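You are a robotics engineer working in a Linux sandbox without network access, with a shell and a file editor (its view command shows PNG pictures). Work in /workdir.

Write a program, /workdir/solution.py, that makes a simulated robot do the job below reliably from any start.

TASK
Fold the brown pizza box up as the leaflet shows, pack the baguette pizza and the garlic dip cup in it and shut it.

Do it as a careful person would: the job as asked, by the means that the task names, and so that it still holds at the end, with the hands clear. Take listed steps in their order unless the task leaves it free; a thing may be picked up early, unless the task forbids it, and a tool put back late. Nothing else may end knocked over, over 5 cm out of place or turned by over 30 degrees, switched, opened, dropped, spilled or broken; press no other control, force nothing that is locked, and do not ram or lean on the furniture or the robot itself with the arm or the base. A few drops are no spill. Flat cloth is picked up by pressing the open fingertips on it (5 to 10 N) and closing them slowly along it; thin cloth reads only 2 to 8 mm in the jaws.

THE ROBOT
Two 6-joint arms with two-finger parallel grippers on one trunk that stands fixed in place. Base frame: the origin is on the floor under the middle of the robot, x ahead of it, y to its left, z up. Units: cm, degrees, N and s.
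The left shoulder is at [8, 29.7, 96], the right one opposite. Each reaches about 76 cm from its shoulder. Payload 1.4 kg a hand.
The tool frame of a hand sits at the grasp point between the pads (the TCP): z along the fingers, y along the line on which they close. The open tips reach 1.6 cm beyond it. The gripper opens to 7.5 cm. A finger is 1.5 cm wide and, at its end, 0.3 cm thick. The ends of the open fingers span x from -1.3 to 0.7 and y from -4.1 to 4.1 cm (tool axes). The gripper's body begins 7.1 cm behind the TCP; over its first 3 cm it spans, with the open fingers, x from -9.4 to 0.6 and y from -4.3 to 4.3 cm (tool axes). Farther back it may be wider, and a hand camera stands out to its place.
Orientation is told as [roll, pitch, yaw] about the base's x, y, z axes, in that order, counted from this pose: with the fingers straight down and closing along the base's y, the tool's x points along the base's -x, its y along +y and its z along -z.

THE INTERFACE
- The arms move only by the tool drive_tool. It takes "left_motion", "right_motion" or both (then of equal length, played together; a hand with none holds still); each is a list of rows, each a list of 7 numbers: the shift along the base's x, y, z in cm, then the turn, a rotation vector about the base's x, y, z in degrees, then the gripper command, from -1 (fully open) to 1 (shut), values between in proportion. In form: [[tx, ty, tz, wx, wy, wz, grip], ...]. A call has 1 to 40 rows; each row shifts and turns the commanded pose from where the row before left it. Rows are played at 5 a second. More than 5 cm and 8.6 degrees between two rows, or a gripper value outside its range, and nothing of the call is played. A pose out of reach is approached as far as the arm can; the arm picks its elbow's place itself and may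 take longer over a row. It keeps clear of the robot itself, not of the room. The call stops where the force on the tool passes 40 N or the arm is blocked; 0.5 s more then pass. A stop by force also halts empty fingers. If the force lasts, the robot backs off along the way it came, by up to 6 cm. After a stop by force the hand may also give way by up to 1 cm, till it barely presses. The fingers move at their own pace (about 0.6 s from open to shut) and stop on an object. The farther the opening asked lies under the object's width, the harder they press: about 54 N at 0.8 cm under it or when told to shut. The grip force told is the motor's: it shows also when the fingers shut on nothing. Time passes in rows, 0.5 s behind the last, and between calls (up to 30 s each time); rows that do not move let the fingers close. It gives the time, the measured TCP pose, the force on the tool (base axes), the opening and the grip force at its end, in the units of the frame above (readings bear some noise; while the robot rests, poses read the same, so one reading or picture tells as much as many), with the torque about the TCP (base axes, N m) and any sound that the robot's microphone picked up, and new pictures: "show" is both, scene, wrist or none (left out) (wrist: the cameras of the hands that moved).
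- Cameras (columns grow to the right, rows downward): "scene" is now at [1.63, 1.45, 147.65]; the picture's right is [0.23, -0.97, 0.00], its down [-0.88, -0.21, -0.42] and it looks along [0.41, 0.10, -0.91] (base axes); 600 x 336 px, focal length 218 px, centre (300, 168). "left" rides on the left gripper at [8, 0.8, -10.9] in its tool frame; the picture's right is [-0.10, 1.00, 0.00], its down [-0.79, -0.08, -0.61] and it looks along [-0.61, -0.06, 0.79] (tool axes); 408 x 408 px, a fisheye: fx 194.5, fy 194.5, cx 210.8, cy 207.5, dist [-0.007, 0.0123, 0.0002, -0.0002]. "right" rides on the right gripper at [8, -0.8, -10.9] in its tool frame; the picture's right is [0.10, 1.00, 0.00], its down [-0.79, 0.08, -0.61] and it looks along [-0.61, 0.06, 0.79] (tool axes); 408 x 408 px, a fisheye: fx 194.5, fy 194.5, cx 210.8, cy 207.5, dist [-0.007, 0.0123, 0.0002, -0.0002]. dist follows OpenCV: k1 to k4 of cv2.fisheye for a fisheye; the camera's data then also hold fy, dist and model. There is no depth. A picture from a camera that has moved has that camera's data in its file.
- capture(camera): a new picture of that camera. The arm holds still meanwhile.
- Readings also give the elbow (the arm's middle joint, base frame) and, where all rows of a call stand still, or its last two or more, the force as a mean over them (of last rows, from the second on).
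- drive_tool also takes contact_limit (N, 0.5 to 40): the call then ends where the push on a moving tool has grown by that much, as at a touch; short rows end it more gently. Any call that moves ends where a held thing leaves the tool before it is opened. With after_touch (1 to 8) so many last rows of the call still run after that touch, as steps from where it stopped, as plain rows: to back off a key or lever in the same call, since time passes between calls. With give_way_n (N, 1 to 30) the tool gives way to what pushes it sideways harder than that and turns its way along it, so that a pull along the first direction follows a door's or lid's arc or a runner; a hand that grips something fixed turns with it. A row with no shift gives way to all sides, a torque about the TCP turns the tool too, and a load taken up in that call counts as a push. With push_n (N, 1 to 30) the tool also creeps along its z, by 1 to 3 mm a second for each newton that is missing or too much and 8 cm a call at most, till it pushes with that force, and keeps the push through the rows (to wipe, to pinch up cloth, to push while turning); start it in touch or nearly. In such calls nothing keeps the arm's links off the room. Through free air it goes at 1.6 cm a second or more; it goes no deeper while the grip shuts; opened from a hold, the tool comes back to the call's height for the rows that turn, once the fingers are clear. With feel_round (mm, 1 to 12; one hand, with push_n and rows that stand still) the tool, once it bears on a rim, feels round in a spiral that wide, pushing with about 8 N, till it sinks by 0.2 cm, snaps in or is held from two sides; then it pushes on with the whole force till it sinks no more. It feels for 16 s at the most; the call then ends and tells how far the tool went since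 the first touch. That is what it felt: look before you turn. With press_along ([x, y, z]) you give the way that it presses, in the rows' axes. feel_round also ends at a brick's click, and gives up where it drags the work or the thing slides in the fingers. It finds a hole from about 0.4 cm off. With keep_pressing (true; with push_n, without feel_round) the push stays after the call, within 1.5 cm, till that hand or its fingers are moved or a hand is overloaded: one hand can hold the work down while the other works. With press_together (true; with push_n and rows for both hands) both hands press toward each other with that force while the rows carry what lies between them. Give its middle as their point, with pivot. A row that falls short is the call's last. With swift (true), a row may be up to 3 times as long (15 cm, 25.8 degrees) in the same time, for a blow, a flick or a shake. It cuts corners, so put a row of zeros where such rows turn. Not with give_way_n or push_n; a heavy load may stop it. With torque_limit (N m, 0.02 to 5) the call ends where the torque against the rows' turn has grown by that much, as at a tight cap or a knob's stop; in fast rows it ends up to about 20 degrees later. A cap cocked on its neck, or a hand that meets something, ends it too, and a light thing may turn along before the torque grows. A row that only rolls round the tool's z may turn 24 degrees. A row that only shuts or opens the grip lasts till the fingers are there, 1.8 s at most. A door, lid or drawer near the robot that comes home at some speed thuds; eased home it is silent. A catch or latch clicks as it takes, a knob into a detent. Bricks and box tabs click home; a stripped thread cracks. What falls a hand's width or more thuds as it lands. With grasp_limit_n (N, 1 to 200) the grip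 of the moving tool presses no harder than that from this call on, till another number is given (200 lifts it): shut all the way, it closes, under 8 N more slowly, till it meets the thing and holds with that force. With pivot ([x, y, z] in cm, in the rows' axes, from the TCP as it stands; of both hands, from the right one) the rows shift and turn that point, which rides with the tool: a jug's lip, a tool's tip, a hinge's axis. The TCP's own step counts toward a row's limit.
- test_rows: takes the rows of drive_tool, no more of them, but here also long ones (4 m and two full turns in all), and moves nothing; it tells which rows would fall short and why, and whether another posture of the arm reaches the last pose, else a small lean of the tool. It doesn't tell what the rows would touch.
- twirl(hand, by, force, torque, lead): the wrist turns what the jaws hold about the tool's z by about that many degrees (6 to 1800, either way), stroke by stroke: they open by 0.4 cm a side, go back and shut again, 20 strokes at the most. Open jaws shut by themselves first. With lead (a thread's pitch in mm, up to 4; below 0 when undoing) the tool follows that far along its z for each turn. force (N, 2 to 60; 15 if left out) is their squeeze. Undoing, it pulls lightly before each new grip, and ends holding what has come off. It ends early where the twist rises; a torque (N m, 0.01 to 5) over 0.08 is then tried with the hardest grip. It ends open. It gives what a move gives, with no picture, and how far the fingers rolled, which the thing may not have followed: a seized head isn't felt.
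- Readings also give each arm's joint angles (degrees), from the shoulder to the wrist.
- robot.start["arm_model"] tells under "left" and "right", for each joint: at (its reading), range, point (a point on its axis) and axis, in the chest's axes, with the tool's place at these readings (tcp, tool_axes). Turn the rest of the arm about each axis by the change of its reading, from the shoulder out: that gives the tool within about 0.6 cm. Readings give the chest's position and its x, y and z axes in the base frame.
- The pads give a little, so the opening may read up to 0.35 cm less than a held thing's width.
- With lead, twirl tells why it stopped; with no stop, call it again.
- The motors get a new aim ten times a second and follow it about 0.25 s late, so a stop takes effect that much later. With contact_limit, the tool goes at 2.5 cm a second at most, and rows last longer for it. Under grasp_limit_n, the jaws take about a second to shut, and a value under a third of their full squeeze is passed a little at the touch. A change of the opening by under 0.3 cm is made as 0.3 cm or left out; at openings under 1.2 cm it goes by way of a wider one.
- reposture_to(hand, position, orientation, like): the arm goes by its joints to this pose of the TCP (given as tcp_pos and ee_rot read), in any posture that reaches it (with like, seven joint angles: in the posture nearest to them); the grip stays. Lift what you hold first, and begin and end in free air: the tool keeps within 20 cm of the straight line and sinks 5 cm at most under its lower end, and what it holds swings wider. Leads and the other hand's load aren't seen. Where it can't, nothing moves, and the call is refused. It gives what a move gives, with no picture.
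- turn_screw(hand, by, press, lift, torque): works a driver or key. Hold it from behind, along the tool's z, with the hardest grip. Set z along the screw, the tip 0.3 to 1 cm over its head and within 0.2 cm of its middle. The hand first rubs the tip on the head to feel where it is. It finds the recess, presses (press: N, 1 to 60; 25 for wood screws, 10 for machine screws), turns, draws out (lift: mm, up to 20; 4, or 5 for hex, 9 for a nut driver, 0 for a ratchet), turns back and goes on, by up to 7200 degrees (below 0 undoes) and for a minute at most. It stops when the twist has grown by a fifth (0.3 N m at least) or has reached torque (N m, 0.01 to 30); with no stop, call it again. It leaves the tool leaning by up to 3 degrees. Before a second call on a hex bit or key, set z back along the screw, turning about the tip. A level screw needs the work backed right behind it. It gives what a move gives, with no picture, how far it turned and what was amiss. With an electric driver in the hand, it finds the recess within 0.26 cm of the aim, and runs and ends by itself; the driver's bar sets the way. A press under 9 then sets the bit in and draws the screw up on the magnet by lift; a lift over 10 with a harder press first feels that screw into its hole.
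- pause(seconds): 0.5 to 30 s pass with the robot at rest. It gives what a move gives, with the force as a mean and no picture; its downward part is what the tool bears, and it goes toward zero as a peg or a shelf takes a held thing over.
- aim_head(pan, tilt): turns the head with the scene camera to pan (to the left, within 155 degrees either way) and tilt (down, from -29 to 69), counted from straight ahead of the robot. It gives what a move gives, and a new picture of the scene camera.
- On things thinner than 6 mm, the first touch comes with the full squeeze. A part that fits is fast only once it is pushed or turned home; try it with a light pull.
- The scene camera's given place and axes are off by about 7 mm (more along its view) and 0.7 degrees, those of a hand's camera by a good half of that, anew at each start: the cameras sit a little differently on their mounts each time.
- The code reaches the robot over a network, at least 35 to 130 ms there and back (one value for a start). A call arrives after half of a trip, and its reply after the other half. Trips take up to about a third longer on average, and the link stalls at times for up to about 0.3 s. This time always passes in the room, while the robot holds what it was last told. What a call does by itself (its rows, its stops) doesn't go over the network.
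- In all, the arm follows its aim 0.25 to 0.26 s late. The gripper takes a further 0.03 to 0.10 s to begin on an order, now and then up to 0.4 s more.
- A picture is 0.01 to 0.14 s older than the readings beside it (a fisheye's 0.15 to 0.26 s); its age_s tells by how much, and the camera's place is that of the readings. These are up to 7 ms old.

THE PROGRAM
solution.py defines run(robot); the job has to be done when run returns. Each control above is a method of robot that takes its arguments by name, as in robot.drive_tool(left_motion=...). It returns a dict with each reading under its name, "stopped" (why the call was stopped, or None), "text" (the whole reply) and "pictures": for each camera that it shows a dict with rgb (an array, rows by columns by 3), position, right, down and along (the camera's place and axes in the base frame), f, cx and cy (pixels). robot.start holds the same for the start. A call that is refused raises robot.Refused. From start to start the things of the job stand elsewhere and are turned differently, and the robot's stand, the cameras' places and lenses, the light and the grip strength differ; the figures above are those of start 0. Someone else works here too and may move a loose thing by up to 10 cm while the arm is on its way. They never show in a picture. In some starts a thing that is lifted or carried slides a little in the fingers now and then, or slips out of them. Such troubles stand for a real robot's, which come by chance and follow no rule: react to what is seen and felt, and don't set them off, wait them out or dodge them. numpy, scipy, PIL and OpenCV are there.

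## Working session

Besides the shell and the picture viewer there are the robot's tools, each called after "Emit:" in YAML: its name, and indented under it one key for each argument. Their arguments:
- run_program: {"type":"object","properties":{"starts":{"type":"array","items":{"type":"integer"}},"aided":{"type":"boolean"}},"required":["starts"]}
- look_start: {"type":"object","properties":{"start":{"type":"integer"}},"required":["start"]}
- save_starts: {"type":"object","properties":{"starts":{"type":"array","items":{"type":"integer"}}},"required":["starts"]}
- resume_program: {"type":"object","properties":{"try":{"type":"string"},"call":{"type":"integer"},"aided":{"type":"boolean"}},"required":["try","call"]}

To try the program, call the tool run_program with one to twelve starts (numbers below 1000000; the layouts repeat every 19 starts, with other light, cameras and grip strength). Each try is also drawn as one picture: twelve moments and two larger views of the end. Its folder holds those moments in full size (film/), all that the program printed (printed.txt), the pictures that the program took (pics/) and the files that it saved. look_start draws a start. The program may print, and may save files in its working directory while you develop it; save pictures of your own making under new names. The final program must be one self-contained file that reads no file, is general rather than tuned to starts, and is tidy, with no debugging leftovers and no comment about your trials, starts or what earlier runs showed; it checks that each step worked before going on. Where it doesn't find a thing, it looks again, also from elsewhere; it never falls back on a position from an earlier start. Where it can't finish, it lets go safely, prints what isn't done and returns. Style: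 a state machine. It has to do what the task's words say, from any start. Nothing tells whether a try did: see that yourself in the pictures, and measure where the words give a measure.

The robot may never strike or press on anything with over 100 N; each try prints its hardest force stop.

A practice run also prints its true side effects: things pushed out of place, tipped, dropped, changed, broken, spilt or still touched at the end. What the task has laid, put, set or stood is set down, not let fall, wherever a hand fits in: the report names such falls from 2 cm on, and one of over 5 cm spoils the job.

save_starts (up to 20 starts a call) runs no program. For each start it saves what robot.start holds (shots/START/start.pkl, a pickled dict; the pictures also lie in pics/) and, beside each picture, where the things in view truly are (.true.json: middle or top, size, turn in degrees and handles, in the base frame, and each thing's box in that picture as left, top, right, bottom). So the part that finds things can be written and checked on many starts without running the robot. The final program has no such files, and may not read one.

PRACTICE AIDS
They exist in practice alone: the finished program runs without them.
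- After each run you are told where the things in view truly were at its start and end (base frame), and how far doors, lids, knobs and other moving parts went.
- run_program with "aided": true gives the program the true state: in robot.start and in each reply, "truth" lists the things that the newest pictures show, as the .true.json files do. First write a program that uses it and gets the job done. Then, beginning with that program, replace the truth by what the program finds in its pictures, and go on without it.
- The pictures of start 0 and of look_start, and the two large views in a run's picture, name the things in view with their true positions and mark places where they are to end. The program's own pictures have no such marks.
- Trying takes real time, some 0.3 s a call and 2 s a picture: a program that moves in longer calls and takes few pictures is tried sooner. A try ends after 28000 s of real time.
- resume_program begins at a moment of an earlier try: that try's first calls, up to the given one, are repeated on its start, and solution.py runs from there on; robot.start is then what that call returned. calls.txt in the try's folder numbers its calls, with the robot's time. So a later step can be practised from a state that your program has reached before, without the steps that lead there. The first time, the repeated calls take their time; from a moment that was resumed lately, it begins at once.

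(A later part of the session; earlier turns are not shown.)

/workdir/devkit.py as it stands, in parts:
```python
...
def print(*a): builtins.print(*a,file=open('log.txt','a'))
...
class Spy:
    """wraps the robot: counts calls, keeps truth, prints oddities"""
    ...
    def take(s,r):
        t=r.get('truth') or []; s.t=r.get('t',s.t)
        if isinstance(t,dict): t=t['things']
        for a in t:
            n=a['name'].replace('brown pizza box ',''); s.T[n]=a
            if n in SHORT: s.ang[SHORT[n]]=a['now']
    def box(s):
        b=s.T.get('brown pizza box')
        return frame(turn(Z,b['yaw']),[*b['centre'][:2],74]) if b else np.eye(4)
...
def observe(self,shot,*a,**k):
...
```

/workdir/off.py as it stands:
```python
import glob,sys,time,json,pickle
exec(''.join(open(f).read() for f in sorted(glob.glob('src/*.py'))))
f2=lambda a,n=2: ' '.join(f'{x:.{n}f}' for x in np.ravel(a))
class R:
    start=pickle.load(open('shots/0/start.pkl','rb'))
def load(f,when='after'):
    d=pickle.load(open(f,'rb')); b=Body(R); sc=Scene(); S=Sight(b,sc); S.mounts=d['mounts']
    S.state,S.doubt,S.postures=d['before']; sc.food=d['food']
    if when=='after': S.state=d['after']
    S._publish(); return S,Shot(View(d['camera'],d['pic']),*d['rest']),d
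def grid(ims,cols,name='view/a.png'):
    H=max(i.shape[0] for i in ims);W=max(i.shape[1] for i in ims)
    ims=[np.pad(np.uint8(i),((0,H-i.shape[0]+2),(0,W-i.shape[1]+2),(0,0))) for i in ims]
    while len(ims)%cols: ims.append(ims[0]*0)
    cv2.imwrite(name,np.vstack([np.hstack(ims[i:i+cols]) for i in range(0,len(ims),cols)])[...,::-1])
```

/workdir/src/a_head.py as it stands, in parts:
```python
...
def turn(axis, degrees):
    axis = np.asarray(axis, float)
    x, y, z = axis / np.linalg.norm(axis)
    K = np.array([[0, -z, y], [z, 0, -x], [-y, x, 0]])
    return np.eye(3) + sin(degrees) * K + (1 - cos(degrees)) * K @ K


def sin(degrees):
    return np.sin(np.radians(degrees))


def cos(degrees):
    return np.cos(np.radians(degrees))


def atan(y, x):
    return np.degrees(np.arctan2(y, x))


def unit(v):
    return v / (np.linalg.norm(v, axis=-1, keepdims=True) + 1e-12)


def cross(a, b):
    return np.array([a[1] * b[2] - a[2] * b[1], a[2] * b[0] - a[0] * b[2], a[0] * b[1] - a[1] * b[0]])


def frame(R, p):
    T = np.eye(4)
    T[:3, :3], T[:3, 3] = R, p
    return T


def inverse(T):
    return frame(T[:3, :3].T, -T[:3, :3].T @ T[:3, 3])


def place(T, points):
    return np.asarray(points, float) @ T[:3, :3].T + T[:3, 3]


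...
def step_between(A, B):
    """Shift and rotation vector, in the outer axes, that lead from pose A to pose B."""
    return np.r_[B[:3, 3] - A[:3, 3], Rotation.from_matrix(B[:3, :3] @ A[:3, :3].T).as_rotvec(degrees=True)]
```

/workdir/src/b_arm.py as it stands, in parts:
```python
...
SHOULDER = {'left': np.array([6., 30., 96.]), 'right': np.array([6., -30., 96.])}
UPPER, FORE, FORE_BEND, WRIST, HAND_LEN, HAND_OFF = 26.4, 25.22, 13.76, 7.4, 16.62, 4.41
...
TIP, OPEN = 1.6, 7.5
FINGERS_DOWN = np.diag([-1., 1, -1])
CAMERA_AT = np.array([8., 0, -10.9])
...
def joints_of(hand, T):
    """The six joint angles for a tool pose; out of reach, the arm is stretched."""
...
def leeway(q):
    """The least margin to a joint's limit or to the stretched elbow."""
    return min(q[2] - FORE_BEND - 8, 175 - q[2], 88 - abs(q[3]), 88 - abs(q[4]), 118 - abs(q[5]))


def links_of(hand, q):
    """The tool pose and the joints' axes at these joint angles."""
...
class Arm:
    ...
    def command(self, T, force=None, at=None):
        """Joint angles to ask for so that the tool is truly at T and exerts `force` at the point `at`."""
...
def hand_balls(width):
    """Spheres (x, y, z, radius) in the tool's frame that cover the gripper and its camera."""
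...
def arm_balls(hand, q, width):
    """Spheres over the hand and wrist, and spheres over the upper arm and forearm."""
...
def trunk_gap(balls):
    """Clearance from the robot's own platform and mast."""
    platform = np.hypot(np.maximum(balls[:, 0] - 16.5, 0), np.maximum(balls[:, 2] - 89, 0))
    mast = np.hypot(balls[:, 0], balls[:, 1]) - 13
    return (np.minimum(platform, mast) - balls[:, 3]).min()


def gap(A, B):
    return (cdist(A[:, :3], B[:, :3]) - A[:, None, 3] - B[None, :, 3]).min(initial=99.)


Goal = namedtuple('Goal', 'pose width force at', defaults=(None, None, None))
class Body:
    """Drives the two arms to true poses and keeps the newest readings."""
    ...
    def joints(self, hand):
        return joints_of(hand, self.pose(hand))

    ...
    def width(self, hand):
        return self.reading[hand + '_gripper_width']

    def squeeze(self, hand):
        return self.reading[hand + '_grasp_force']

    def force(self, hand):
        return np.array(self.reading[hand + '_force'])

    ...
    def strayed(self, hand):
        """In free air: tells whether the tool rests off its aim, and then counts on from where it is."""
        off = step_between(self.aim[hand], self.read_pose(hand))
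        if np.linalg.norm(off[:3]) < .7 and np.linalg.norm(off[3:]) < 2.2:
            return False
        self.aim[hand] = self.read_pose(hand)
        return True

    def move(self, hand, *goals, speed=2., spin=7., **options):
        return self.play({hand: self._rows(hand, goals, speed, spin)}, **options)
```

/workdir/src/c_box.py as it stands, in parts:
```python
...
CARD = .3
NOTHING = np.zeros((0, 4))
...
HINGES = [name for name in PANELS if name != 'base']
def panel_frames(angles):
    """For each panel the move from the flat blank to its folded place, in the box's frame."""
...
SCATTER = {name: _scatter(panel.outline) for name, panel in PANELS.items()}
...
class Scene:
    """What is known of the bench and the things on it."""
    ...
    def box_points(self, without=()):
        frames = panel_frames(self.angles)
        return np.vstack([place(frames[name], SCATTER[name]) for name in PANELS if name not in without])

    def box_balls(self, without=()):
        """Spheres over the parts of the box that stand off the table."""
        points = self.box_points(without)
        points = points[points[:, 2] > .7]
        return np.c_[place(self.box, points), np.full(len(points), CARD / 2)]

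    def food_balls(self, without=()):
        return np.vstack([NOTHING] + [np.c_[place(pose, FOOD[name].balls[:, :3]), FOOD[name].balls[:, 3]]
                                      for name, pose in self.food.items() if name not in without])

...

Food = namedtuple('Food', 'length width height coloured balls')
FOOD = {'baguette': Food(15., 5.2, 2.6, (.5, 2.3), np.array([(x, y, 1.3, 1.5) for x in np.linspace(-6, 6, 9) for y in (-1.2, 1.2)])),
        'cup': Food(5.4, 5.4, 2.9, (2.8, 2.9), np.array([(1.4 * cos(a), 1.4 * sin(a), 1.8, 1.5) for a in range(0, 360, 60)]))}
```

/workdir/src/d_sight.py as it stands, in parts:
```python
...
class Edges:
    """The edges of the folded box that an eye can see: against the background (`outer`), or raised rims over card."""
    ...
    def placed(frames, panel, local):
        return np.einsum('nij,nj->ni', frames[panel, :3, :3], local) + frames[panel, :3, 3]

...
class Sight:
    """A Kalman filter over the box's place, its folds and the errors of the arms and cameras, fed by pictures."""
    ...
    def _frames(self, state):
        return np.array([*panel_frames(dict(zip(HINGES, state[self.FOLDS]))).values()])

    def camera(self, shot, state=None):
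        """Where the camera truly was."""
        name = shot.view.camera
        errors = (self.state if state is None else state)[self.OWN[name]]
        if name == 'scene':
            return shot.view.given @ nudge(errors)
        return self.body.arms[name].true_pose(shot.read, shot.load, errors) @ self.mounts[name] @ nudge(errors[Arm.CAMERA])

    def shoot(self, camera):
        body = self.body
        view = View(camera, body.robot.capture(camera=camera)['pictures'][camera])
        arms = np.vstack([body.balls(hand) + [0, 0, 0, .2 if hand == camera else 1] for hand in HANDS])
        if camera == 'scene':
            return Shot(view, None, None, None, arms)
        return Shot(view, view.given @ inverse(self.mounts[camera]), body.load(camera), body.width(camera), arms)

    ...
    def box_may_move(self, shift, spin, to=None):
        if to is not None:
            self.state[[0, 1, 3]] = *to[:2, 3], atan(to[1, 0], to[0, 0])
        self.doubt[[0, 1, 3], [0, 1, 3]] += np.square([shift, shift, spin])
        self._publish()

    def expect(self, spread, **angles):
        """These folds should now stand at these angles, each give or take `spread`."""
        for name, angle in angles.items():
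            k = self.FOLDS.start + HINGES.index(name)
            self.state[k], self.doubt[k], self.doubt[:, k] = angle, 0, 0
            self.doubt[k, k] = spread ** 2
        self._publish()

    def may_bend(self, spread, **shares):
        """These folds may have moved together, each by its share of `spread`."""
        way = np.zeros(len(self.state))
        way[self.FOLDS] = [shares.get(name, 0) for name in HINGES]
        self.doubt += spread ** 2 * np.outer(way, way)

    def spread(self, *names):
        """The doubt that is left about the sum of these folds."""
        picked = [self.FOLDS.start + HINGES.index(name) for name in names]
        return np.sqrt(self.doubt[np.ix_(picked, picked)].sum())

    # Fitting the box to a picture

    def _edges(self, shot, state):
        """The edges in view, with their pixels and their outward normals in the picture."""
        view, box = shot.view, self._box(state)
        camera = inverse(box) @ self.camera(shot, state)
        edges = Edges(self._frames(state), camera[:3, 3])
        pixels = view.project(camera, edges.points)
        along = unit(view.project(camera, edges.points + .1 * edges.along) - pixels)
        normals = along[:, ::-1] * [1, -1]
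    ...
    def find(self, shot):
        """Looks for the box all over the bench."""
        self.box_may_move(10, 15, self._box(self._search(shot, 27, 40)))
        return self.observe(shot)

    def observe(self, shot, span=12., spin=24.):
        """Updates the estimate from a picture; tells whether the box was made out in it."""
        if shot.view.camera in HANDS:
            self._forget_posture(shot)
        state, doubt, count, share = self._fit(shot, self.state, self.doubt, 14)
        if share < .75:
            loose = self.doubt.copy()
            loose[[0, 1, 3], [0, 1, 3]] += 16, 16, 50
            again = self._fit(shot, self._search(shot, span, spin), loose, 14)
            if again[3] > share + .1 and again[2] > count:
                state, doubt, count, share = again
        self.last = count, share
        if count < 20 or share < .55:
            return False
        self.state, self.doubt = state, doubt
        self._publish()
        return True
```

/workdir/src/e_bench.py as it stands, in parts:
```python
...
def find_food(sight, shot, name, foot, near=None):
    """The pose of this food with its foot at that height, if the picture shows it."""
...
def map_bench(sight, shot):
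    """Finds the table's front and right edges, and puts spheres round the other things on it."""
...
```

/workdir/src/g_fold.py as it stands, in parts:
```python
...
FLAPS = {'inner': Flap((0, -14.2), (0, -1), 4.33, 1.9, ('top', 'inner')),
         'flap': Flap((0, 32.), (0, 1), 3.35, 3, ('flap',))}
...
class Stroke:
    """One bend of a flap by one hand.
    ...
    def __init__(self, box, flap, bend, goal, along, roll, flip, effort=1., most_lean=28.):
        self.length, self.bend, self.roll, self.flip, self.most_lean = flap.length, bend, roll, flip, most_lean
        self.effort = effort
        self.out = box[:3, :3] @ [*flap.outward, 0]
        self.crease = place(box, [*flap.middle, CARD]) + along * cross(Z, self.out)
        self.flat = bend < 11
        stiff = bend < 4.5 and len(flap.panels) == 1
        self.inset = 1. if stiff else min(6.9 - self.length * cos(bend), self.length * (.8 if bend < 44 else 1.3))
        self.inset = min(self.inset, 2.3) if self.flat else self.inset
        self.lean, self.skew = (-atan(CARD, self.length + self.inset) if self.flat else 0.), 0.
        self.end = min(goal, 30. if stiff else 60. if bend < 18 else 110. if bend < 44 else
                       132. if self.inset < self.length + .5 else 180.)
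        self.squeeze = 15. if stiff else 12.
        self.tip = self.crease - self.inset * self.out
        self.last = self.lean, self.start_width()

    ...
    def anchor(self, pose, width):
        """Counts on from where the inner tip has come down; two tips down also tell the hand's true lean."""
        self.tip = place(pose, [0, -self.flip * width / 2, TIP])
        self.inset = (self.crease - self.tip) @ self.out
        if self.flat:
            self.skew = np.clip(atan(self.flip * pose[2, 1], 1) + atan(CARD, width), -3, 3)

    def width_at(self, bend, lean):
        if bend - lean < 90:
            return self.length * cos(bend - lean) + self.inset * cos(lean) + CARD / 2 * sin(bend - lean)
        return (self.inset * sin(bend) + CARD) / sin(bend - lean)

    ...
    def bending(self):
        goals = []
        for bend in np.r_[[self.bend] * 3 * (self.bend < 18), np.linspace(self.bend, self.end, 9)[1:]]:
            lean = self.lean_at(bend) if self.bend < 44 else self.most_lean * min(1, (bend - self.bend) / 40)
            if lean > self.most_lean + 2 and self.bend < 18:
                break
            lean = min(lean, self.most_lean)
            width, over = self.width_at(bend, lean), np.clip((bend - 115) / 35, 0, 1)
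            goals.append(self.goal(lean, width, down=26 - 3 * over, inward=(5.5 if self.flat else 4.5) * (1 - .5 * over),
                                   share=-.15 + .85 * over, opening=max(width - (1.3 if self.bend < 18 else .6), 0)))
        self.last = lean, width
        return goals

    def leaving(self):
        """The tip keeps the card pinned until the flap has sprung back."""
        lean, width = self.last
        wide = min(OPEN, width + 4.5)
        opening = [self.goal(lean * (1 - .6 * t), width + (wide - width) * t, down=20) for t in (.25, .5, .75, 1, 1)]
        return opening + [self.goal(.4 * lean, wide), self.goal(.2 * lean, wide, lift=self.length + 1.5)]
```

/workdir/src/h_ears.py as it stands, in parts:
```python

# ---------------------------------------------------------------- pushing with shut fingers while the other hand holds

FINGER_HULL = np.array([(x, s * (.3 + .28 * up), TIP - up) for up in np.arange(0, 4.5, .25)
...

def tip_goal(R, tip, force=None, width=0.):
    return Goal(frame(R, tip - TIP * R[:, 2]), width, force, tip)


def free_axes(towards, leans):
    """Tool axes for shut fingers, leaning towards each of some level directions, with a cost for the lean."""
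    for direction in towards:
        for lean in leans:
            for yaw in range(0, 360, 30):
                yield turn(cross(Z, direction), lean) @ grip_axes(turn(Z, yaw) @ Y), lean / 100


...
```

View /workdir/view/a.png

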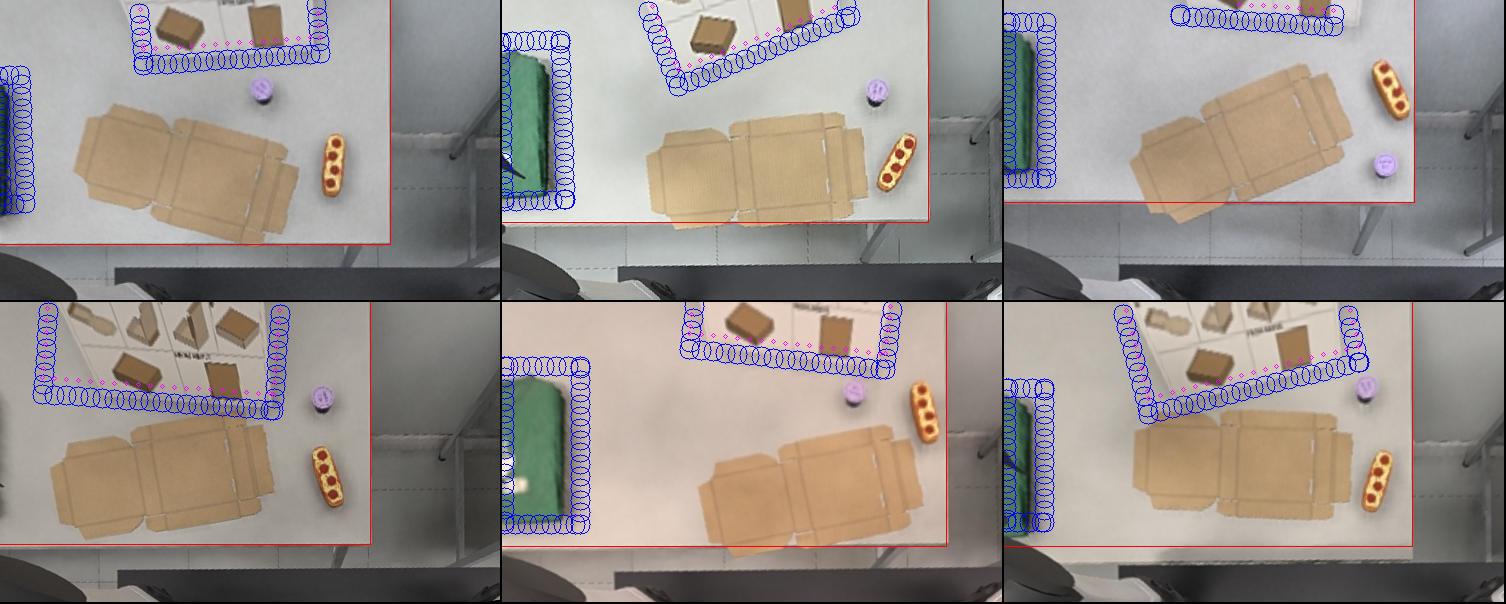

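```bash
cd /workdir
cat > src/f_moves.py <<'E'


# ---------------------------------------------------------------- moving about

class Setback(Exception):
    """A step did not go as planned; the state machine looks again and retries."""


Option = namedtuple('Option', 'hand move cost')  # a move has outline(), the goals that stand for the whole of it


def other(hand):
    return HANDS[hand == 'left']


def grip_axes(closing, lean=0., roll=0., flip=1):
    """Tool axes with the fingers down and closing along the level direction `closing`.

    The hand then rolls about that direction and leans towards it; `flip` picks the camera's side.
    """
    along = unit(np.asarray(closing, float))
    aside = cross(Z, along)
    return turn(aside, lean) @ turn(along, roll) @ np.array([flip * aside, flip * along, -Z]).T


def lifted(pose, height):
    return frame(pose[:3, :3], pose[:3, 3] + height * Z)


def between(A, B, t):
    step = t * step_between(A, B)
    return frame(Rotation.from_rotvec(step[3:], degrees=True).as_matrix() @ A[:3, :3], A[:3, 3] + step[:3])


def apart(A, B):
    """Distance and angle between two poses."""
    step = step_between(A, B)
    return np.linalg.norm(step[:3]), np.linalg.norm(step[3:])


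def swept(option):
    """Spheres over all that the arm takes up during a move."""
    return np.vstack([np.vstack(arm_balls(option.hand, joints_of(option.hand, goal.pose), goal.width))
                      for goal in option.move.outline()])


class Viewpoint:
    """The open hand's camera looks along `sight` at a target, just beyond the fingertips."""

    def __init__(self, target, distance, sight, yaw):
        R = turn(cross(-Z, sight) + 1e-6 * X, np.degrees(np.arccos(-sight[2]))) @ turn(Z, yaw) @ FINGERS_DOWN @ turn(Y, 10)
        self.pose = frame(R, target - distance * sight - R @ CAMERA_AT)

    def outline(self):
        return [Goal(self.pose, OPEN)]


class Mover:
    """Judges poses and takes a hand through free air."""
    PARKED = {'left': np.array([50., -10, 100, 70, 0, 0]), 'right': np.array([-50., -10, 100, 70, 0, 0])}
    PACE = np.array([3, 3, 4, 6, 6, 8])  # joint steps of a route

    def __init__(self, body, scene):
        self.body, self.scene = body, scene
        self.busy = set()

    def clearance(self, hand, q, width, obstacles):
        """Free space round the arm; the fingers may come down to the table."""
        hand_part, arm_part = arm_balls(hand, q, width)
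        balls = np.vstack([hand_part, arm_part])
        bulky = balls[balls[:, 3] > 1]
        return min(gap(balls, obstacles), trunk_gap(hand_part) + 1, (bulky[:, 2] - bulky[:, 3]).min() - self.scene.table)

    def ease(self, hand, goals, obstacles, enough=-np.inf, snug=NOTHING):
        """How well the arm can do these goals: above 0 it can, and 1 is with room to spare.

        The fingers may come close to what is `snug`.
        """
        arm, worst = self.body.arms[hand], 1.
        for goal in goals:
            free = arm.command(goal.pose)
            loaded = free if goal.force is None else arm.command(goal.pose, goal.force, goal.at)
            worst = min(worst, (leeway(free) - 1) / 12, (leeway(loaded) - 1) / 12, (23 - abs(loaded - free).max()) / 3)
            if worst > enough:
                q = joints_of(hand, goal.pose)
                worst = min(worst, (self.clearance(hand, q, goal.width, obstacles) - .3) / 1.5,
                            4 * gap(arm_balls(hand, q, goal.width)[0], snug))
            if worst <= enough:
                break
        return worst

    def choose(self, options, obstacles, snug=NOTHING, least=0.):
        """The option with the most ease less its cost, or None where none can be done."""
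        best, best_score = None, -np.inf
        taken = np.vstack([obstacles] + [self.body.balls(hand) + [0, 0, 0, 1] for hand in self.busy])
        for option in sorted(options, key=lambda option: option.cost):
            if 1 - option.cost <= best_score:
                break
            ease = self.ease(option.hand, option.move.outline(), taken, max(best_score + option.cost, least), snug)
            if ease > least and ease - option.cost > best_score:
                best, best_score = option, ease - option.cost
        return best

    def way(self, hand, pose):
        """How many steps the arm is from a pose."""
        return abs((joints_of(hand, pose) - joints_of(hand, self.body.aim[hand])) / self.PACE).max()

    def _route(self, hand, start, end, width, obstacles):
        """Joint angles from start to end, over the lowest arch that is clear."""
        ends = min(self.clearance(hand, q, width, obstacles) for q in (start, end))
        lowest = min(links_of(hand, q).tool[2, 3] for q in (start, end))
        for rise in (0, 3, 6, 10, 15, 20):
            corners = [start]
            for q in (start, end) if rise else ():
                high = joints_of(hand, lifted(links_of(hand, q).tool, rise))
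                high[2], high[3] = max(high[2], FORE_BEND + 12), np.clip(high[3], -85, 85)
                corners.append(high)
            corners.append(end)
            route = [a + (b - a) * t for a, b in zip(corners, corners[1:])
                     for t in np.linspace(0, 1, int((abs(b - a) / self.PACE).max()) + 2)[1:]]
            if all(links_of(hand, q).tool[2, 3] >= min(lowest - .3, self.scene.table + 6)
                   and self.clearance(hand, q, width, obstacles) >= min(ends - .3, 2) for q in route):
                return route
        return None

    def travel(self, hand, pose, width=None, may_shoo=True):
        """Takes the hand through free air to a pose, moving the other arm aside if it is idle and in the way."""
        body, end = self.body, joints_of(hand, pose)
        may_shoo = may_shoo and other(hand) not in self.busy
        for _ in range(4):
            obstacles = np.vstack([self.scene.obstacles(), body.balls(other(hand))])
            span = max(body.width(hand), width or 0)
            route = None
            if gap(np.vstack(arm_balls(hand, end, span)), body.balls(other(hand))) > (5 if may_shoo else .3):
                route = self._route(hand, body.joints(hand), end, span, obstacles)
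            if route is None and may_shoo:
                self.park(other(hand))
                may_shoo = False
                continue
            if route is None:
                raise Setback('no free way for the %s hand' % hand)
            goals = [Goal(links_of(hand, q).tool, width) for q in route]
            if body.move(hand, *goals, speed=4.5, spin=8.4, wait=2) and not body.strayed(hand):
                return
        raise Setback('the %s hand does not get to its place' % hand)

    def park(self, hand):
        pose = links_of(hand, self.PARKED[hand]).tool
        if self.way(hand, pose) > 2:
            self.travel(hand, pose, may_shoo=False)


# ---------------------------------------------------------------- holding and sliding the box

def tip_goal(R, tip, force=None, width=0.):
    return Goal(frame(R, tip - TIP * R[:, 2]), width, force, tip)


class Press:
    """Shut fingertips bear on a point with a force."""

    def __init__(self, R, point, force):
        self.R, self.point, self.force = R, point, force

    def hover(self):
        return tip_goal(self.R, self.point + 6 * Z)

    def landing(self):
        return [tip_goal(self.R, self.point + Z), tip_goal(self.R, self.point), tip_goal(self.R, self.point, self.force)]

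    def leaving(self):
        return [tip_goal(self.R, self.point), self.hover()]

    def outline(self):
        return [self.hover(), self.landing()[-1]]


class Slide:
    """Both open fingertips press on the box's floor and draw it over the table."""
    PRESS, DRAG = 10., .35

    def __init__(self, start, end, spot, yaw, roll):
        self.grip = frame(grip_axes(turn(Z, yaw) @ Y, 0, roll), [*spot, CARD])
        self.start, self.end = start @ self.grip, end @ self.grip

    def goal(self, t, press=0., drag=0., lift=0.):
        tips = lifted(between(self.start, self.end, t), lift)
        way = self.end[:3, 3] - self.start[:3, 3]
        return tip_goal(tips[:3, :3], tips[:3, 3], press * (drag * way / max(np.linalg.norm(way), 1) - Z), OPEN)

    def box_at(self, t):
        return between(self.start, self.end, t) @ inverse(self.grip)

    def hover(self):
        return self.goal(0, lift=6.5)

    def landing(self):
        return [self.goal(0, lift=1), self.goal(0), self.goal(0, self.PRESS)]

    def drawing(self):
        return [self.goal(t, self.PRESS, self.DRAG) for t in np.linspace(0, 1, 9)]

    def leaving(self):
        return [self.goal(1, self.PRESS / 2), self.goal(1), self.goal(1, lift=6.5)]

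    def outline(self):
        return [self.hover(), *self.drawing()[::4], self.leaving()[-1]]
E
cat > src/k_food.py <<'E'


# ---------------------------------------------------------------- carrying the food

def grasps(name):
    """Tool poses on a food in its own frame, each with a cost."""
    height = 1.9 if name == 'baguette' else 2.2
    for yaw in (0, 180) if name == 'baguette' else range(0, 360, 30):
        for roll in (0, 15, -15, 30, -30, 45):
            for lean in (0, 10, -10):
                R = turn(Z, yaw) @ turn(X, lean) @ FINGERS_DOWN @ turn(Y, roll)
                yield frame(R, (height - abs(roll) / 90 + abs(lean) / 30) * Z), abs(roll) / 100 + abs(lean) / 25


class Carry:
    """Takes a food from one pose to another, as low as the things on the way allow."""

    def __init__(self, name, start, end, grasp):
        self.food, self.start, self.end, self.grasp = FOOD[name], start, end, grasp
        self.release = self.food.width + 1

    def at(self, pose, width=None, lift=0.):
        return Goal(lifted(pose @ self.grasp, lift), width)

    def hover(self):
        return self.at(self.start, OPEN, 5)

    def taking(self):
        return self.at(self.start, OPEN)

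    def carrying(self, obstacles, last):
        """Goals up to the height `last` over the end."""
        count = int(max(np.array(apart(self.start, self.end)) / [2, 8])) + 2
        poses = [between(self.start, self.end, t) for t in np.linspace(0, 1, count)]
        poses = [lifted(pose, self.end[2, 3] - pose[2, 3]) for pose in poses]
        held = np.vstack([self.food.balls, np.c_[place(self.grasp, hand_balls(self.food.width)[:, :3]), hand_balls(0)[:, 3]]])
        lifts = [next((lift for lift in (1.8, 3.8, 4.8) if gap(np.c_[place(lifted(pose, lift), held[:, :3]), held[:, 3]], obstacles) > 1), 5.6)
                 for pose in poses]
        return [self.at(pose, lift=max(lifts[max(k - 1, 0):k + 2] + [last * (k > count - 3)])) for k, pose in enumerate(poses)]

    def setting(self):
        return self.at(self.end, lift=.15)

    def leaving(self):
        return [self.at(self.end, self.release, .15)] * 4 + [self.at(self.end, self.release, 6)]

    def outline(self):
        return [self.taking(), self.at(self.end, self.release), self.hover(), self.leaving()[-1],
                self.at(between(self.start, self.end, .5), self.food.width, 5.5)]
E
python3 - <<'E'
p='src/g_fold.py'; s=open(p).read()
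s=s.replace('''    def leaving(self):
        """The tip''','''    def outline(self):
        return [self.landing()[-1], *self.bending()[::-3], self.hover()]

    def leaving(self):
        """The tip''')
s=s.replace("self.effort = effort\n","self.effort, self.choices = effort, (along, roll, flip, effort)\n")
open(p,'w').write(s)
p='src/h_ears.py'; s=open(p).read()
a=s.index('def tip_goal'); b=s.index('def free_axes'); s=s[:a]+s[b:]
s=s.replace("\n# ---------------------------------------------------------------- pushing with shut fingers while the other hand holds","\n\n# ---------------------------------------------------------------- the ears")
open(p,'w').write(s)
p='src/d_sight.py'; s=open(p).read()
s=s.replace('''    # Fitting the box to a picture
''','''    def telling(self, eye, name):
        """How well an eye at this place can read a fold's angle."""
        way = np.r_[np.zeros(4), np.array(HINGES) == name, np.zeros(len(self.state) - 18)]
        eye, marks = place(inverse(self.scene.box), eye), []
        for state in (self.state - way * min(self.spread(name), 15), self.state):
            edges = Edges(self._frames(state), eye)
            moves = Edges.placed(self._frames(state + way), edges.panel, edges.local) - edges.points
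            shifts = (moves * edges.aside).sum(1) / np.linalg.norm(edges.points - eye, axis=1)
            marks.append(np.linalg.norm(shifts * np.where(edges.outer, 1, .4)))
        return min(marks)

    # Fitting the box to a picture
''')
open(p,'w').write(s)
p='src/b_arm.py'; s=open(p).read()
s+='''
    def aim_head(self, pan, tilt):
        self.reading = self.robot.aim_head(pan=pan, tilt=tilt)
'''
open(p,'w').write(s)
E
cat > src/m_work.py <<'E'


# ---------------------------------------------------------------- working by sight

def slanted(azimuth, slant):
    return np.array([sin(slant) * cos(azimuth), sin(slant) * sin(azimuth), -cos(slant)])


def flat_distance(points, balls):
    """Seen from above, the least distance from the points to the spheres."""
    return (cdist(points[:, :2], balls[:, :2]) - balls[:, 3]).min(initial=99.)


def patch(u0, u1, v0, v1):
    return np.stack(np.meshgrid(np.linspace(u0, u1, int(u1 - u0) // 2 + 2), np.linspace(v0, v1, int(v1 - v0) // 2 + 2), 0), -1).reshape(-1, 3)


class Worker:
    """The skills that the steps of the job share: looking, holding, sliding the box and carrying food."""
    HOME = np.array([40., 14, 2])  # x, y and yaw of the box where both arms reach all its folds
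    ROOM_AT_FOLDS = patch(-15.5, 15.5, -15, 37)
    ROOM_AT_FRONT = patch(-9.5, 9.5, -29, -15)

    def __init__(self, robot):
        self.body, self.scene = Body(robot), Scene()
        self.sight, self.mover = Sight(self.body, self.scene), Mover(self.body, self.scene)
        self.holding = {}
        self.packed = []

    # Looking

    def look(self, camera):
        shot = self.sight.shoot(camera)
        return shot if self.sight.observe(shot) else None

    def view(self, hands, target, distance, sights, yaws=range(-90, 91, 30)):
        """Takes a hand to where it sees the target along one of the sights, each given with its cost."""
        options = [Option(hand, view, cost + self.mover.way(hand, view.pose) / 60 + abs(yaw - np.mean(yaws)) / 400)
                   for sight, cost in sights for yaw in yaws for view in [Viewpoint(target, distance, sight, yaw)]
                   for hand in hands if hand not in self.mover.busy and view.pose[2, 3] > self.scene.table + 5]
        option = self.mover.choose(options, self.scene.obstacles() + [0, 0, 0, 1.5])
        if option:
            self.mover.travel(option.hand, option.move.pose, OPEN)
        return option

    def inspect(self, *names, within=2., hands=HANDS):
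        """Measures folds, from other places too if one picture leaves them in doubt."""
        used = []
        for _ in range(2 + len(names)):
            name = max(names, key=self.sight.spread)
            if self.sight.spread(name) < within:
                return
            target = place(self.scene.box @ panel_frames(self.scene.angles)[name], SCATTER[name].mean(0))
            sights = [-Z] + [slanted(azimuth, slant) for azimuth in range(0, 360, 45) for slant in (20, 40)]
            marks = np.array([self.sight.telling(target - 23 * sight, name) for sight in sights])
            costs = 1 - marks / marks.max() + [sum(np.linalg.norm(sight - s) < .4 for n, s in used if n == name) / 2 for sight in sights]
            option = self.view(hands, target, 23, list(zip(sights, costs)))
            if option is None:
                break
            used.append((name, option.move.pose[:3, :3] @ turn(Y, -10)[:, 2]))
            self.look(option.hand)
        if max(map(self.sight.spread, names)) > 2 * within:
            raise Setback('cannot see how the %s stands' % name)

    def approach(self, hand, goal):
        """Goes to hover over the box and takes its bearings from there; tells whether the box is still in its place."""
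        before = self.scene.box
        self.mover.travel(hand, goal.pose, goal.width)
        if not self.look(hand) and not self.look('scene'):
            raise Setback('the box is not where it was')
        shift, spin = apart(before, self.scene.box)
        return shift < 1.5 and spin < 4

    def spot_food(self, shot):
        for name in FOOD:
            pose = find_food(self.sight, shot, name, self.scene.table + CARD * (name in self.packed))
            if pose is not None:
                self.scene.food[name] = pose

    def find_closely(self, name):
        """Measures a food from above with a hand's camera."""
        for attempt in range(3):
            if attempt or name not in self.scene.food:
                self.scene.food.pop(name, None)
                for hand in HANDS:
                    self.mover.park(hand)
                self.body.aim_head(*HEAD_VIEWS[attempt])
                self.spot_food(self.sight.shoot('scene'))
            if name in self.scene.food:
                spot = self.scene.food[name][:3, 3]
                sights = [(-Z, 0)] + [(slanted(azimuth, slant), slant / 80) for azimuth in range(-90, 91, 45) for slant in (20, 40)]
                option = self.view(HANDS, spot, 25, sights)
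                if option and self.see_food(option.hand, name, spot) is not None:
                    return self.scene.food[name]
        raise Setback('the %s is not in sight' % name)

    def see_food(self, hand, name, near):
        shot = self.sight.shoot(hand)
        self.sight.observe(shot, span=0)
        inside = abs(place(inverse(self.scene.box), near)[:2]).max() < 9
        pose = find_food(self.sight, shot, name, self.scene.table + CARD * inside, near)
        if pose is not None:
            self.scene.food[name] = pose
        return pose

    # Holding the box

    def plan_hold(self, hand, spots, force, avoid):
        away = (1 if hand == 'left' else -1) * self.scene.box[:3, 1]
        home = unit((SHOULDER[hand] - self.scene.box[:3, 3]) * [1, 1, 0])
        options = [Option(hand, Press(R, place(self.scene.box, [*spot, CARD]), force), cost + .1 * k)
                   for k, spot in enumerate(spots) for R, cost in free_axes([away, home], (20, 35))]
        return self.mover.choose(options, np.vstack([self.scene.obstacles(), avoid]))

    def hold(self, option):
        hand, press = option.hand, option.move
        self.mover.travel(hand, press.hover().pose, 0.)
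        self.holding[hand] = press
        self.mover.busy.add(hand)
        self.body.move(hand, press.landing()[0], speed=2.5)
        if not self.body.move(hand, *press.landing()[1:], speed=.7, wait=1):
            raise Setback('the %s hand cannot hold the box down' % hand)

    def let_go(self):
        for hand in list(self.holding):
            self.body.move(hand, *self.holding.pop(hand).leaving())
            self.mover.busy.discard(hand)

    # Placing the box

    def stations(self, near):
        """Places for the box that the table bears and the clutter leaves room at, the nearest to `near` first."""
        scene, found = self.scene, []
        low = scene.clutter[scene.clutter[:, 2] < scene.table + 2]
        for x, y, yaw in np.mgrid[34:50:1., 4:23:2., -6:20:4.].reshape(3, -1).T:
            pose = frame(turn(Z, yaw), [x, y, scene.table])
            pinned = place(pose, [(-7.5, 0, 0), (-7, 23.5, 0), (0, -20.5, 0)])
            if pinned[:, 0].min() > scene.front_edge + 1 and pinned[2, 1] > scene.right_edge + 1:
                cramped = max(-flat_distance(place(pose, self.ROOM_AT_FOLDS[::2]), low), 0)
                found.append((np.linalg.norm(([x, y, yaw] - near) * [1, .5, .35]) + 3 * cramped, pose))
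        return [pose for _, pose in sorted(found, key=lambda pair: pair[0])]

    def plan_slide(self, station):
        scene = self.scene
        options = [Option(hand, Slide(scene.box, station, spot, yaw, roll), abs(roll) / 60 + abs(spot[1] - 4) / 30 + abs(spot[0]) / 15)
                   for hand in HANDS for spot in ((0, 4), (0, 0), (3, 4), (-3, 4))
                   for yaw in range(-120, 121, 30) for roll in (0, 15, -15, 30)]
        return self.mover.choose(options, np.vstack([scene.food_balls(), scene.clutter]))

    def slide(self, station):
        """Draws the box to a station, after taking the food out of its way."""
        for _ in range(5):
            shift, spin = apart(self.scene.box, station)
            way = [between(self.scene.box, station, t) for t in (0, .25, .5, .75, 1)] if shift > 1 or spin > 2.5 else []
            self.clear(np.vstack([place(pose, self.scene.box_points()[::3]) for pose in way] + [self.room(station)]))
            if not way:
                return
            option = self.plan_slide(station) or self.plan_slide(between(self.scene.box, station, .5))
            if option is None:
                raise Setback('cannot slide the box')
            hand, slide = option.hand, option.move
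            if not self.approach(hand, slide.hover()):
                continue
            slide.start = self.scene.box @ slide.grip
            self.body.move(hand, slide.landing()[0], speed=2.5)
            if self.body.move(hand, *slide.landing()[1:], speed=.7, wait=1):
                self.body.move(hand, *slide.drawing(), speed=1, spin=2, wait=2)
            self.body.move(hand, *slide.leaving(), wait=1)
            self.sight.box_may_move(1 + shift / 10, 2 + spin / 5, slide.box_at(1))
            if not self.look('scene') and not self.look(hand):
                raise Setback('lost sight of the box')
            self.look(hand)

    def room(self, station):
        """Points over the part of the table that the work needs."""
        return place(station, np.vstack([self.ROOM_AT_FOLDS, self.ROOM_AT_FRONT]))

    def planned(self, planner):
        """The planner's choice; if the arms cannot do it here, the box is first slid to where they can."""
        for _ in range(3):
            plan = planner(0.)
            if plan:
                return plan
            here, station = self.scene.box, None
            for self.scene.box in self.stations(np.r_[here[:2, 3], atan(here[1, 0], here[0, 0])])[:240:4]:
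                if planner(.35):
                    station = self.scene.box
                    break
            self.scene.box = here
            if station is None:
                break
            self.slide(station)
        raise Setback('the arms cannot reach for the next move')

    # Carrying food

    def clear(self, room):
        """Sets the food that lies on these points aside."""
        scene = self.scene
        for name in FOOD:
            if name in self.packed or name not in scene.food or flat_distance(room, scene.food_balls(set(FOOD) - {name})) > 0:
                continue
            start, balls, spots = self.find_closely(name), FOOD[name].balls, []
            others = np.vstack([scene.food_balls([name]) + [0, 0, 0, 1.5], scene.clutter[scene.clutter[:, 2] < scene.table + 2]])
            for x, y, yaw in np.mgrid[30:68:1.5, scene.right_edge + 3:12:1.5, 0:180:30 if name == 'baguette' else 180].reshape(3, -1).T:
                pose = frame(turn(Z, yaw), [x, y, scene.table])
                there = np.c_[place(pose, balls[:, :3]), balls[:, 3]]
                margin = min(there[:, 0].min() - scene.front_edge - 2, there[:, 1].min() - scene.right_edge - 2, gap(there, others))
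                if margin > 0:
                    margin = min(margin, flat_distance(room, there) - .5)
                if margin > 0:
                    spots.append((pose, np.linalg.norm(pose[:2, 3] - start[:2, 3]) / 60 + max(x - 55, 0) / 40 + max(2 - margin, 0) / 5))
            self.carry(name, sorted(spots, key=lambda spot: spot[1])[:40:2])

    def carry(self, name, places):
        """Picks a food up and sets it down at one of the places, each given with its cost."""
        scene, body, food = self.scene, self.body, FOOD[name]
        start = scene.food[name]
        options = []
        for hand in HANDS:
            for grasp, cost in grasps(name):
                if self.mover.ease(hand, [Goal(start @ grasp, OPEN)], scene.clutter, 0) > 0:
                    options += [Option(hand, Carry(name, start, end, grasp), cost + extra + apart(start, end)[1] / 400)
                                for pose, extra in places for yaw in range(0, 360, 180 if name == 'baguette' else 30)
                                for end in [pose @ frame(turn(Z, yaw), 0 * Z)] if apart(start, end)[1] < 130]
        option = self.mover.choose(options, scene.clutter, np.vstack([scene.box_balls(), scene.food_balls([name])]))
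        if option is None:
            raise Setback('no way to carry the ' + name)
        hand, carry = option.hand, option.move
        self.mover.travel(hand, carry.hover().pose, OPEN)
        seen = self.see_food(hand, name, start[:3, 3])
        if seen is not None and apart(start, seen)[1] > 90:
            seen = seen @ frame(turn(Z, 180), 0 * Z)
        if seen is None or apart(start, seen)[0] > 2 or apart(start, seen)[1] > 12:
            raise Setback('the %s has been moved' % name)
        carry.start = seen
        body.move(hand, carry.hover(), carry.at(seen, OPEN, 2.5))
        if not body.move(hand, carry.taking(), speed=.8, wait=1):
            raise Setback('the fingers do not get round the ' + name)
        body.move(hand, Goal(width=0.), wait=7, grasp_limit_n=food.squeeze)
        self.check_held(hand, name)
        del scene.food[name]
        body.move(hand, *carry.carrying(scene.obstacles(), 1.8), speed=1.5, spin=6, wait=2)
        self.check_held(hand, name)
        body.move(hand, carry.setting(), speed=.8, wait=2)
        body.move(hand, *carry.leaving(), wait=1)
        scene.food[name] = carry.end
        self.see_food(hand, name, carry.end[:3, 3])

    def check_held(self, hand, name):
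        if abs(self.body.width(hand) - FOOD[name].width + .3) > 1:
            raise Setback('the %s is not in the fingers' % name)
E
cat > src/n_job.py <<'E'


# ---------------------------------------------------------------- the job

HEAD_VIEWS = ((10, 58), (-10, 55), (28, 52))
EARS = ('fear+', 'fear-', 'bear+', 'bear-')


class Job(Worker):
    """The state machine. Each state does what is still missing of its step, checks it, and names the next state."""

    def survey(self):
        for hand in HANDS:
            self.mover.park(hand)
        for pan, tilt in HEAD_VIEWS:
            self.body.aim_head(pan, tilt)
            shot = self.sight.shoot('scene')
            if self.sight.find(shot):
                break
        else:
            raise Setback('the box is not in sight')
        self.spot_food(shot)
        map_bench(self.sight, shot)
        for hand, v in zip(HANDS, (10, -2)):
            for azimuth, slant, yaw in ((0, 10, 0), (45, 25, 50), (-45, 25, -50), (180, 15, 0)):
                sights = [(slanted(azimuth, slant), 0)] + [(slanted(a, s), .2 + s / 200) for a in (-40, 0, 40) for s in (20, 40)]
                if self.view([hand], place(self.scene.box, [0, v, 0]), 28, sights, (yaw - 25, yaw, yaw + 25)):
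                    self.look(hand)
            self.mover.park(hand)
        shot = self.look('scene')
        if shot is None:
            raise Setback('the box is not in sight')
        self.spot_food(shot)
        map_bench(self.sight, shot)
        return 'make_room'

    def make_room(self):
        self.slide(self.stations(self.HOME)[0])
        return 'raise_sides'

    def raise_sides(self):
        for name in ('side+', 'side-'):
            self.crease(name, 83, 148)
        return 'fold_ears'

    def bend_of(self, name):
        return sum(self.scene.angles[panel] for panel in FLAPS[name].panels)

    def plan_stroke(self, name, goal, least):
        flap, bend = FLAPS[name], self.bend_of(name)
        options = [Option(hand, stroke, 3 * (1 - effort) + abs(roll) / 70 + abs(along) / 25 + self.mover.way(hand, stroke.hover().pose) / 150)
                   for flip in (1, -1) for roll in (0, -15, 15, -28, 28) for along in (0, -flap.spread, flap.spread) for effort in (1, .92)
                   for stroke in [Stroke(self.scene.box, flap, bend, goal, along, roll, flip, effort)] for hand in HANDS]
        return self.mover.choose(options, self.scene.obstacles(flap.panels + EARS * name.startswith('side')), least=least)

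    def crease(self, name, wanted, goal):
        """Strokes a flap until it stays bent by `wanted`; `goal` is the overbend that should do it."""
        flap, body = FLAPS[name], self.body
        for _ in range(12):
            self.inspect(flap.panels[-1])
            if self.bend_of(name) >= wanted:
                return
            hand, stroke, _ = self.planned(lambda least: self.plan_stroke(name, goal, least))
            if not self.approach(hand, stroke.hover()):
                continue
            stroke = Stroke(self.scene.box, flap, stroke.bend, goal, *stroke.choices)
            body.move(hand, stroke.hover(), stroke.landing()[0], speed=2.5)
            down = body.move(hand, *stroke.landing()[1:], speed=.6, wait=1)
            stroke.anchor(body.pose(hand), body.width(hand))
            if down and body.move(hand, *stroke.taking(), speed=.6, wait=4, grasp_limit_n=8):
                if stroke.bend < 30 and body.squeeze(hand) > 4:
                    stroke.feel(body.pose(hand), body.width(hand))
                body.move(hand, *stroke.bending(), speed=1.3, spin=3.5, wait=25 if stroke.end > 135 else 3, grasp_limit_n=stroke.squeeze)
            body.move(hand, *stroke.leaving(), wait=1)
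            self.sight.box_may_move(.3, 1)
            self.sight.expect(max(stroke.gain() / 2, 5), **{flap.panels[-1]: stroke.bend + .8 * stroke.gain()})
            for ear in EARS if name.startswith('side') and stroke.end > 100 else ():
                self.sight.may_bend(3 * (ear[-1] == name[-1]), **{ear: 1})
            self.inspect(flap.panels[-1], hands=[hand])
            if stroke.end >= goal and self.bend_of(name) > stroke.bend + 2:
                goal = min(goal + (wanted + 3 - self.bend_of(name)) / .58, 168)
        raise Setback('the %s does not stay bent' % name)
E
python3 - <<'E'
p='src/g_fold.py'; s=open(p).read()
s=s.replace('''    def width_at(self''','''    def feel(self, pose, width):
        """With the edge between the jaws, their width tells how far the inner tip is from the crease."""
        self.tip = place(pose, [0, -self.flip * width / 2, TIP])
        self.inset = width + .1 - self.length * cos(self.bend)

    def gain(self):
        """By how much more the flap should stay bent after the stroke."""
        return max(.6 * (self.end - 11) - self.bend, 0)

    def width_at(self''',1)
s=s.replace("        self.last = lean, width\n        return goals","            self.last, reached = (lean, width), bend\n        self.end = reached\n        return goals")
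s=s.replace("self.last = lean, width","self.last = lean, width")
open(p,'w').write(s)
p='src/c_box.py'; s=open(p).read()
s=s.replace("height coloured balls","height squeeze coloured balls").replace("2.6, (.5","2.6, 3.5, (.5").replace("2.9, (2.8","2.9, 5., (2.8")
open(p,'w').write(s)
p='src/d_sight.py'; s=open(p).read()
s=s.replace("        if share < .75:\n","        if share < .75 and span:\n")
open(p,'w').write(s)
E
cat >> devkit.py <<'E'
def state(keys=None):
    s=SPY; old=vars(s).get('old',{}); s.old=dict(s.ang)
    keys=keys.split() if keys else [k for k,v in s.ang.items() if abs(v-old.get(k,0))>1.5]
    return f"#{s.n} "+' '.join(f'{k}={s.ang[k]:.0f}' for k in keys)
def wrap(cls,name,before=None,after=None):
    f=getattr(cls,name)
    def g(self,*a,**k):
        if before: before(self,*a,**k)
        r=f(self,*a,**k)
        if after: after(self,r,*a,**k)
        return r
    setattr(cls,name,g)
def xyy(T): return f2([T[0,3],T[1,3],atan(T[1,0],T[0,0])],1)
wrap(Worker,'slide',lambda s,st: print('SLIDE',xyy(s.scene.box),'->',xyy(st)),lambda s,r,st: print('  slid',xyy(s.scene.box)))
wrap(Worker,'plan_slide',None,lambda s,r,st: print('  slide from',xyy(s.scene.box),r and (r.hand,f2(r.move.grip[:2,3],0),f2(r.move.grip[:3,1],1),f2(r.move.grip[:3,2],1))))
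def foodtruth(n):
    t=SPY.T.get({'cup':'garlic dip cup','baguette':'baguette pizza'}[n]); return f2([*t['centre'],t['yaw'],t['tilt']],1) if t else ''
wrap(Worker,'carry',lambda s,n,p: print('CARRY',n,xyy(s.scene.food[n]),'true',foodtruth(n),len(p)),lambda s,r,n,p: print('  set',xyy(s.scene.food[n]),'true',foodtruth(n)))
wrap(Worker,'check_held',lambda s,h,n: print(f'  #{SPY.n} held',h,s.body.width(h),s.body.squeeze(h),f2(s.body.pose(h)[:3,2],1),'true',foodtruth(n)))
wrap(Stroke,'anchor',None,lambda s,r,p,w: print(f'STROKE #{SPY.n} t{SPY.t:.0f} from {s.bend:.0f} end {s.end:.0f}',f2(s.choices,1),f'inset {s.inset:.2f} z {s.tip[2]-s.crease[2]:.2f} skew {s.skew:.1f}'))
wrap(Stroke,'feel',None,lambda s,r,p,w: print(f'  felt {s.inset:.2f}'))
wrap(Stroke,'gain',lambda s: vars(s).get('told') or (print('  ->',state()),setattr(s,'told',1)))
def save(tag,job):
    body=job.body; r,rd=body.robot,body.reading; body.robot=body.reading=None
    class P(pickle.Pickler):
        def reducer_override(self,o):
            if isinstance(o,type) and o.__name__ in globals() and globals()[o.__name__] is o: return eval,('__import__("builtins").CLASSES["%s"]'%o.__name__,)
            return NotImplemented
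    P(open(f'state_{SPY.n}.pkl','wb')).dump((SPY.n,SPY.ang,SPY.T,tag,job)); body.robot,body.reading=r,rd
    print(f'=== {tag} at #{SPY.n} t={SPY.t:.0f}',state())
def begin(robot,run=None):
    global SPY,JOB
    SPY=Spy(robot); builtins.CLASSES=globals()
    if robot.start['t']==0: JOB=Job(SPY); return JOB,'survey'
    SPY.n,SPY.ang,SPY.T,tag,JOB=pickle.load(open(f'/workdir/runs/{run[0]}/state_{run[1]}.pkl','rb')); SPY.take(SPY.start)
    JOB.body.robot,JOB.body.reading=SPY,SPY.start
    return JOB,tag
def go(robot,until,run=None):
    job,st=begin(robot,run)
    try:
        while st!=until: st=getattr(job,st)(); save(st,job)
    except Setback as e: print('SETBACK',e); return None
    return job
E
cat > r.py <<'E'
VERBOSE=False
def run(robot): go(robot,'fold_ears')
E
./mk.sh r.py
```

```text
(no output)
```

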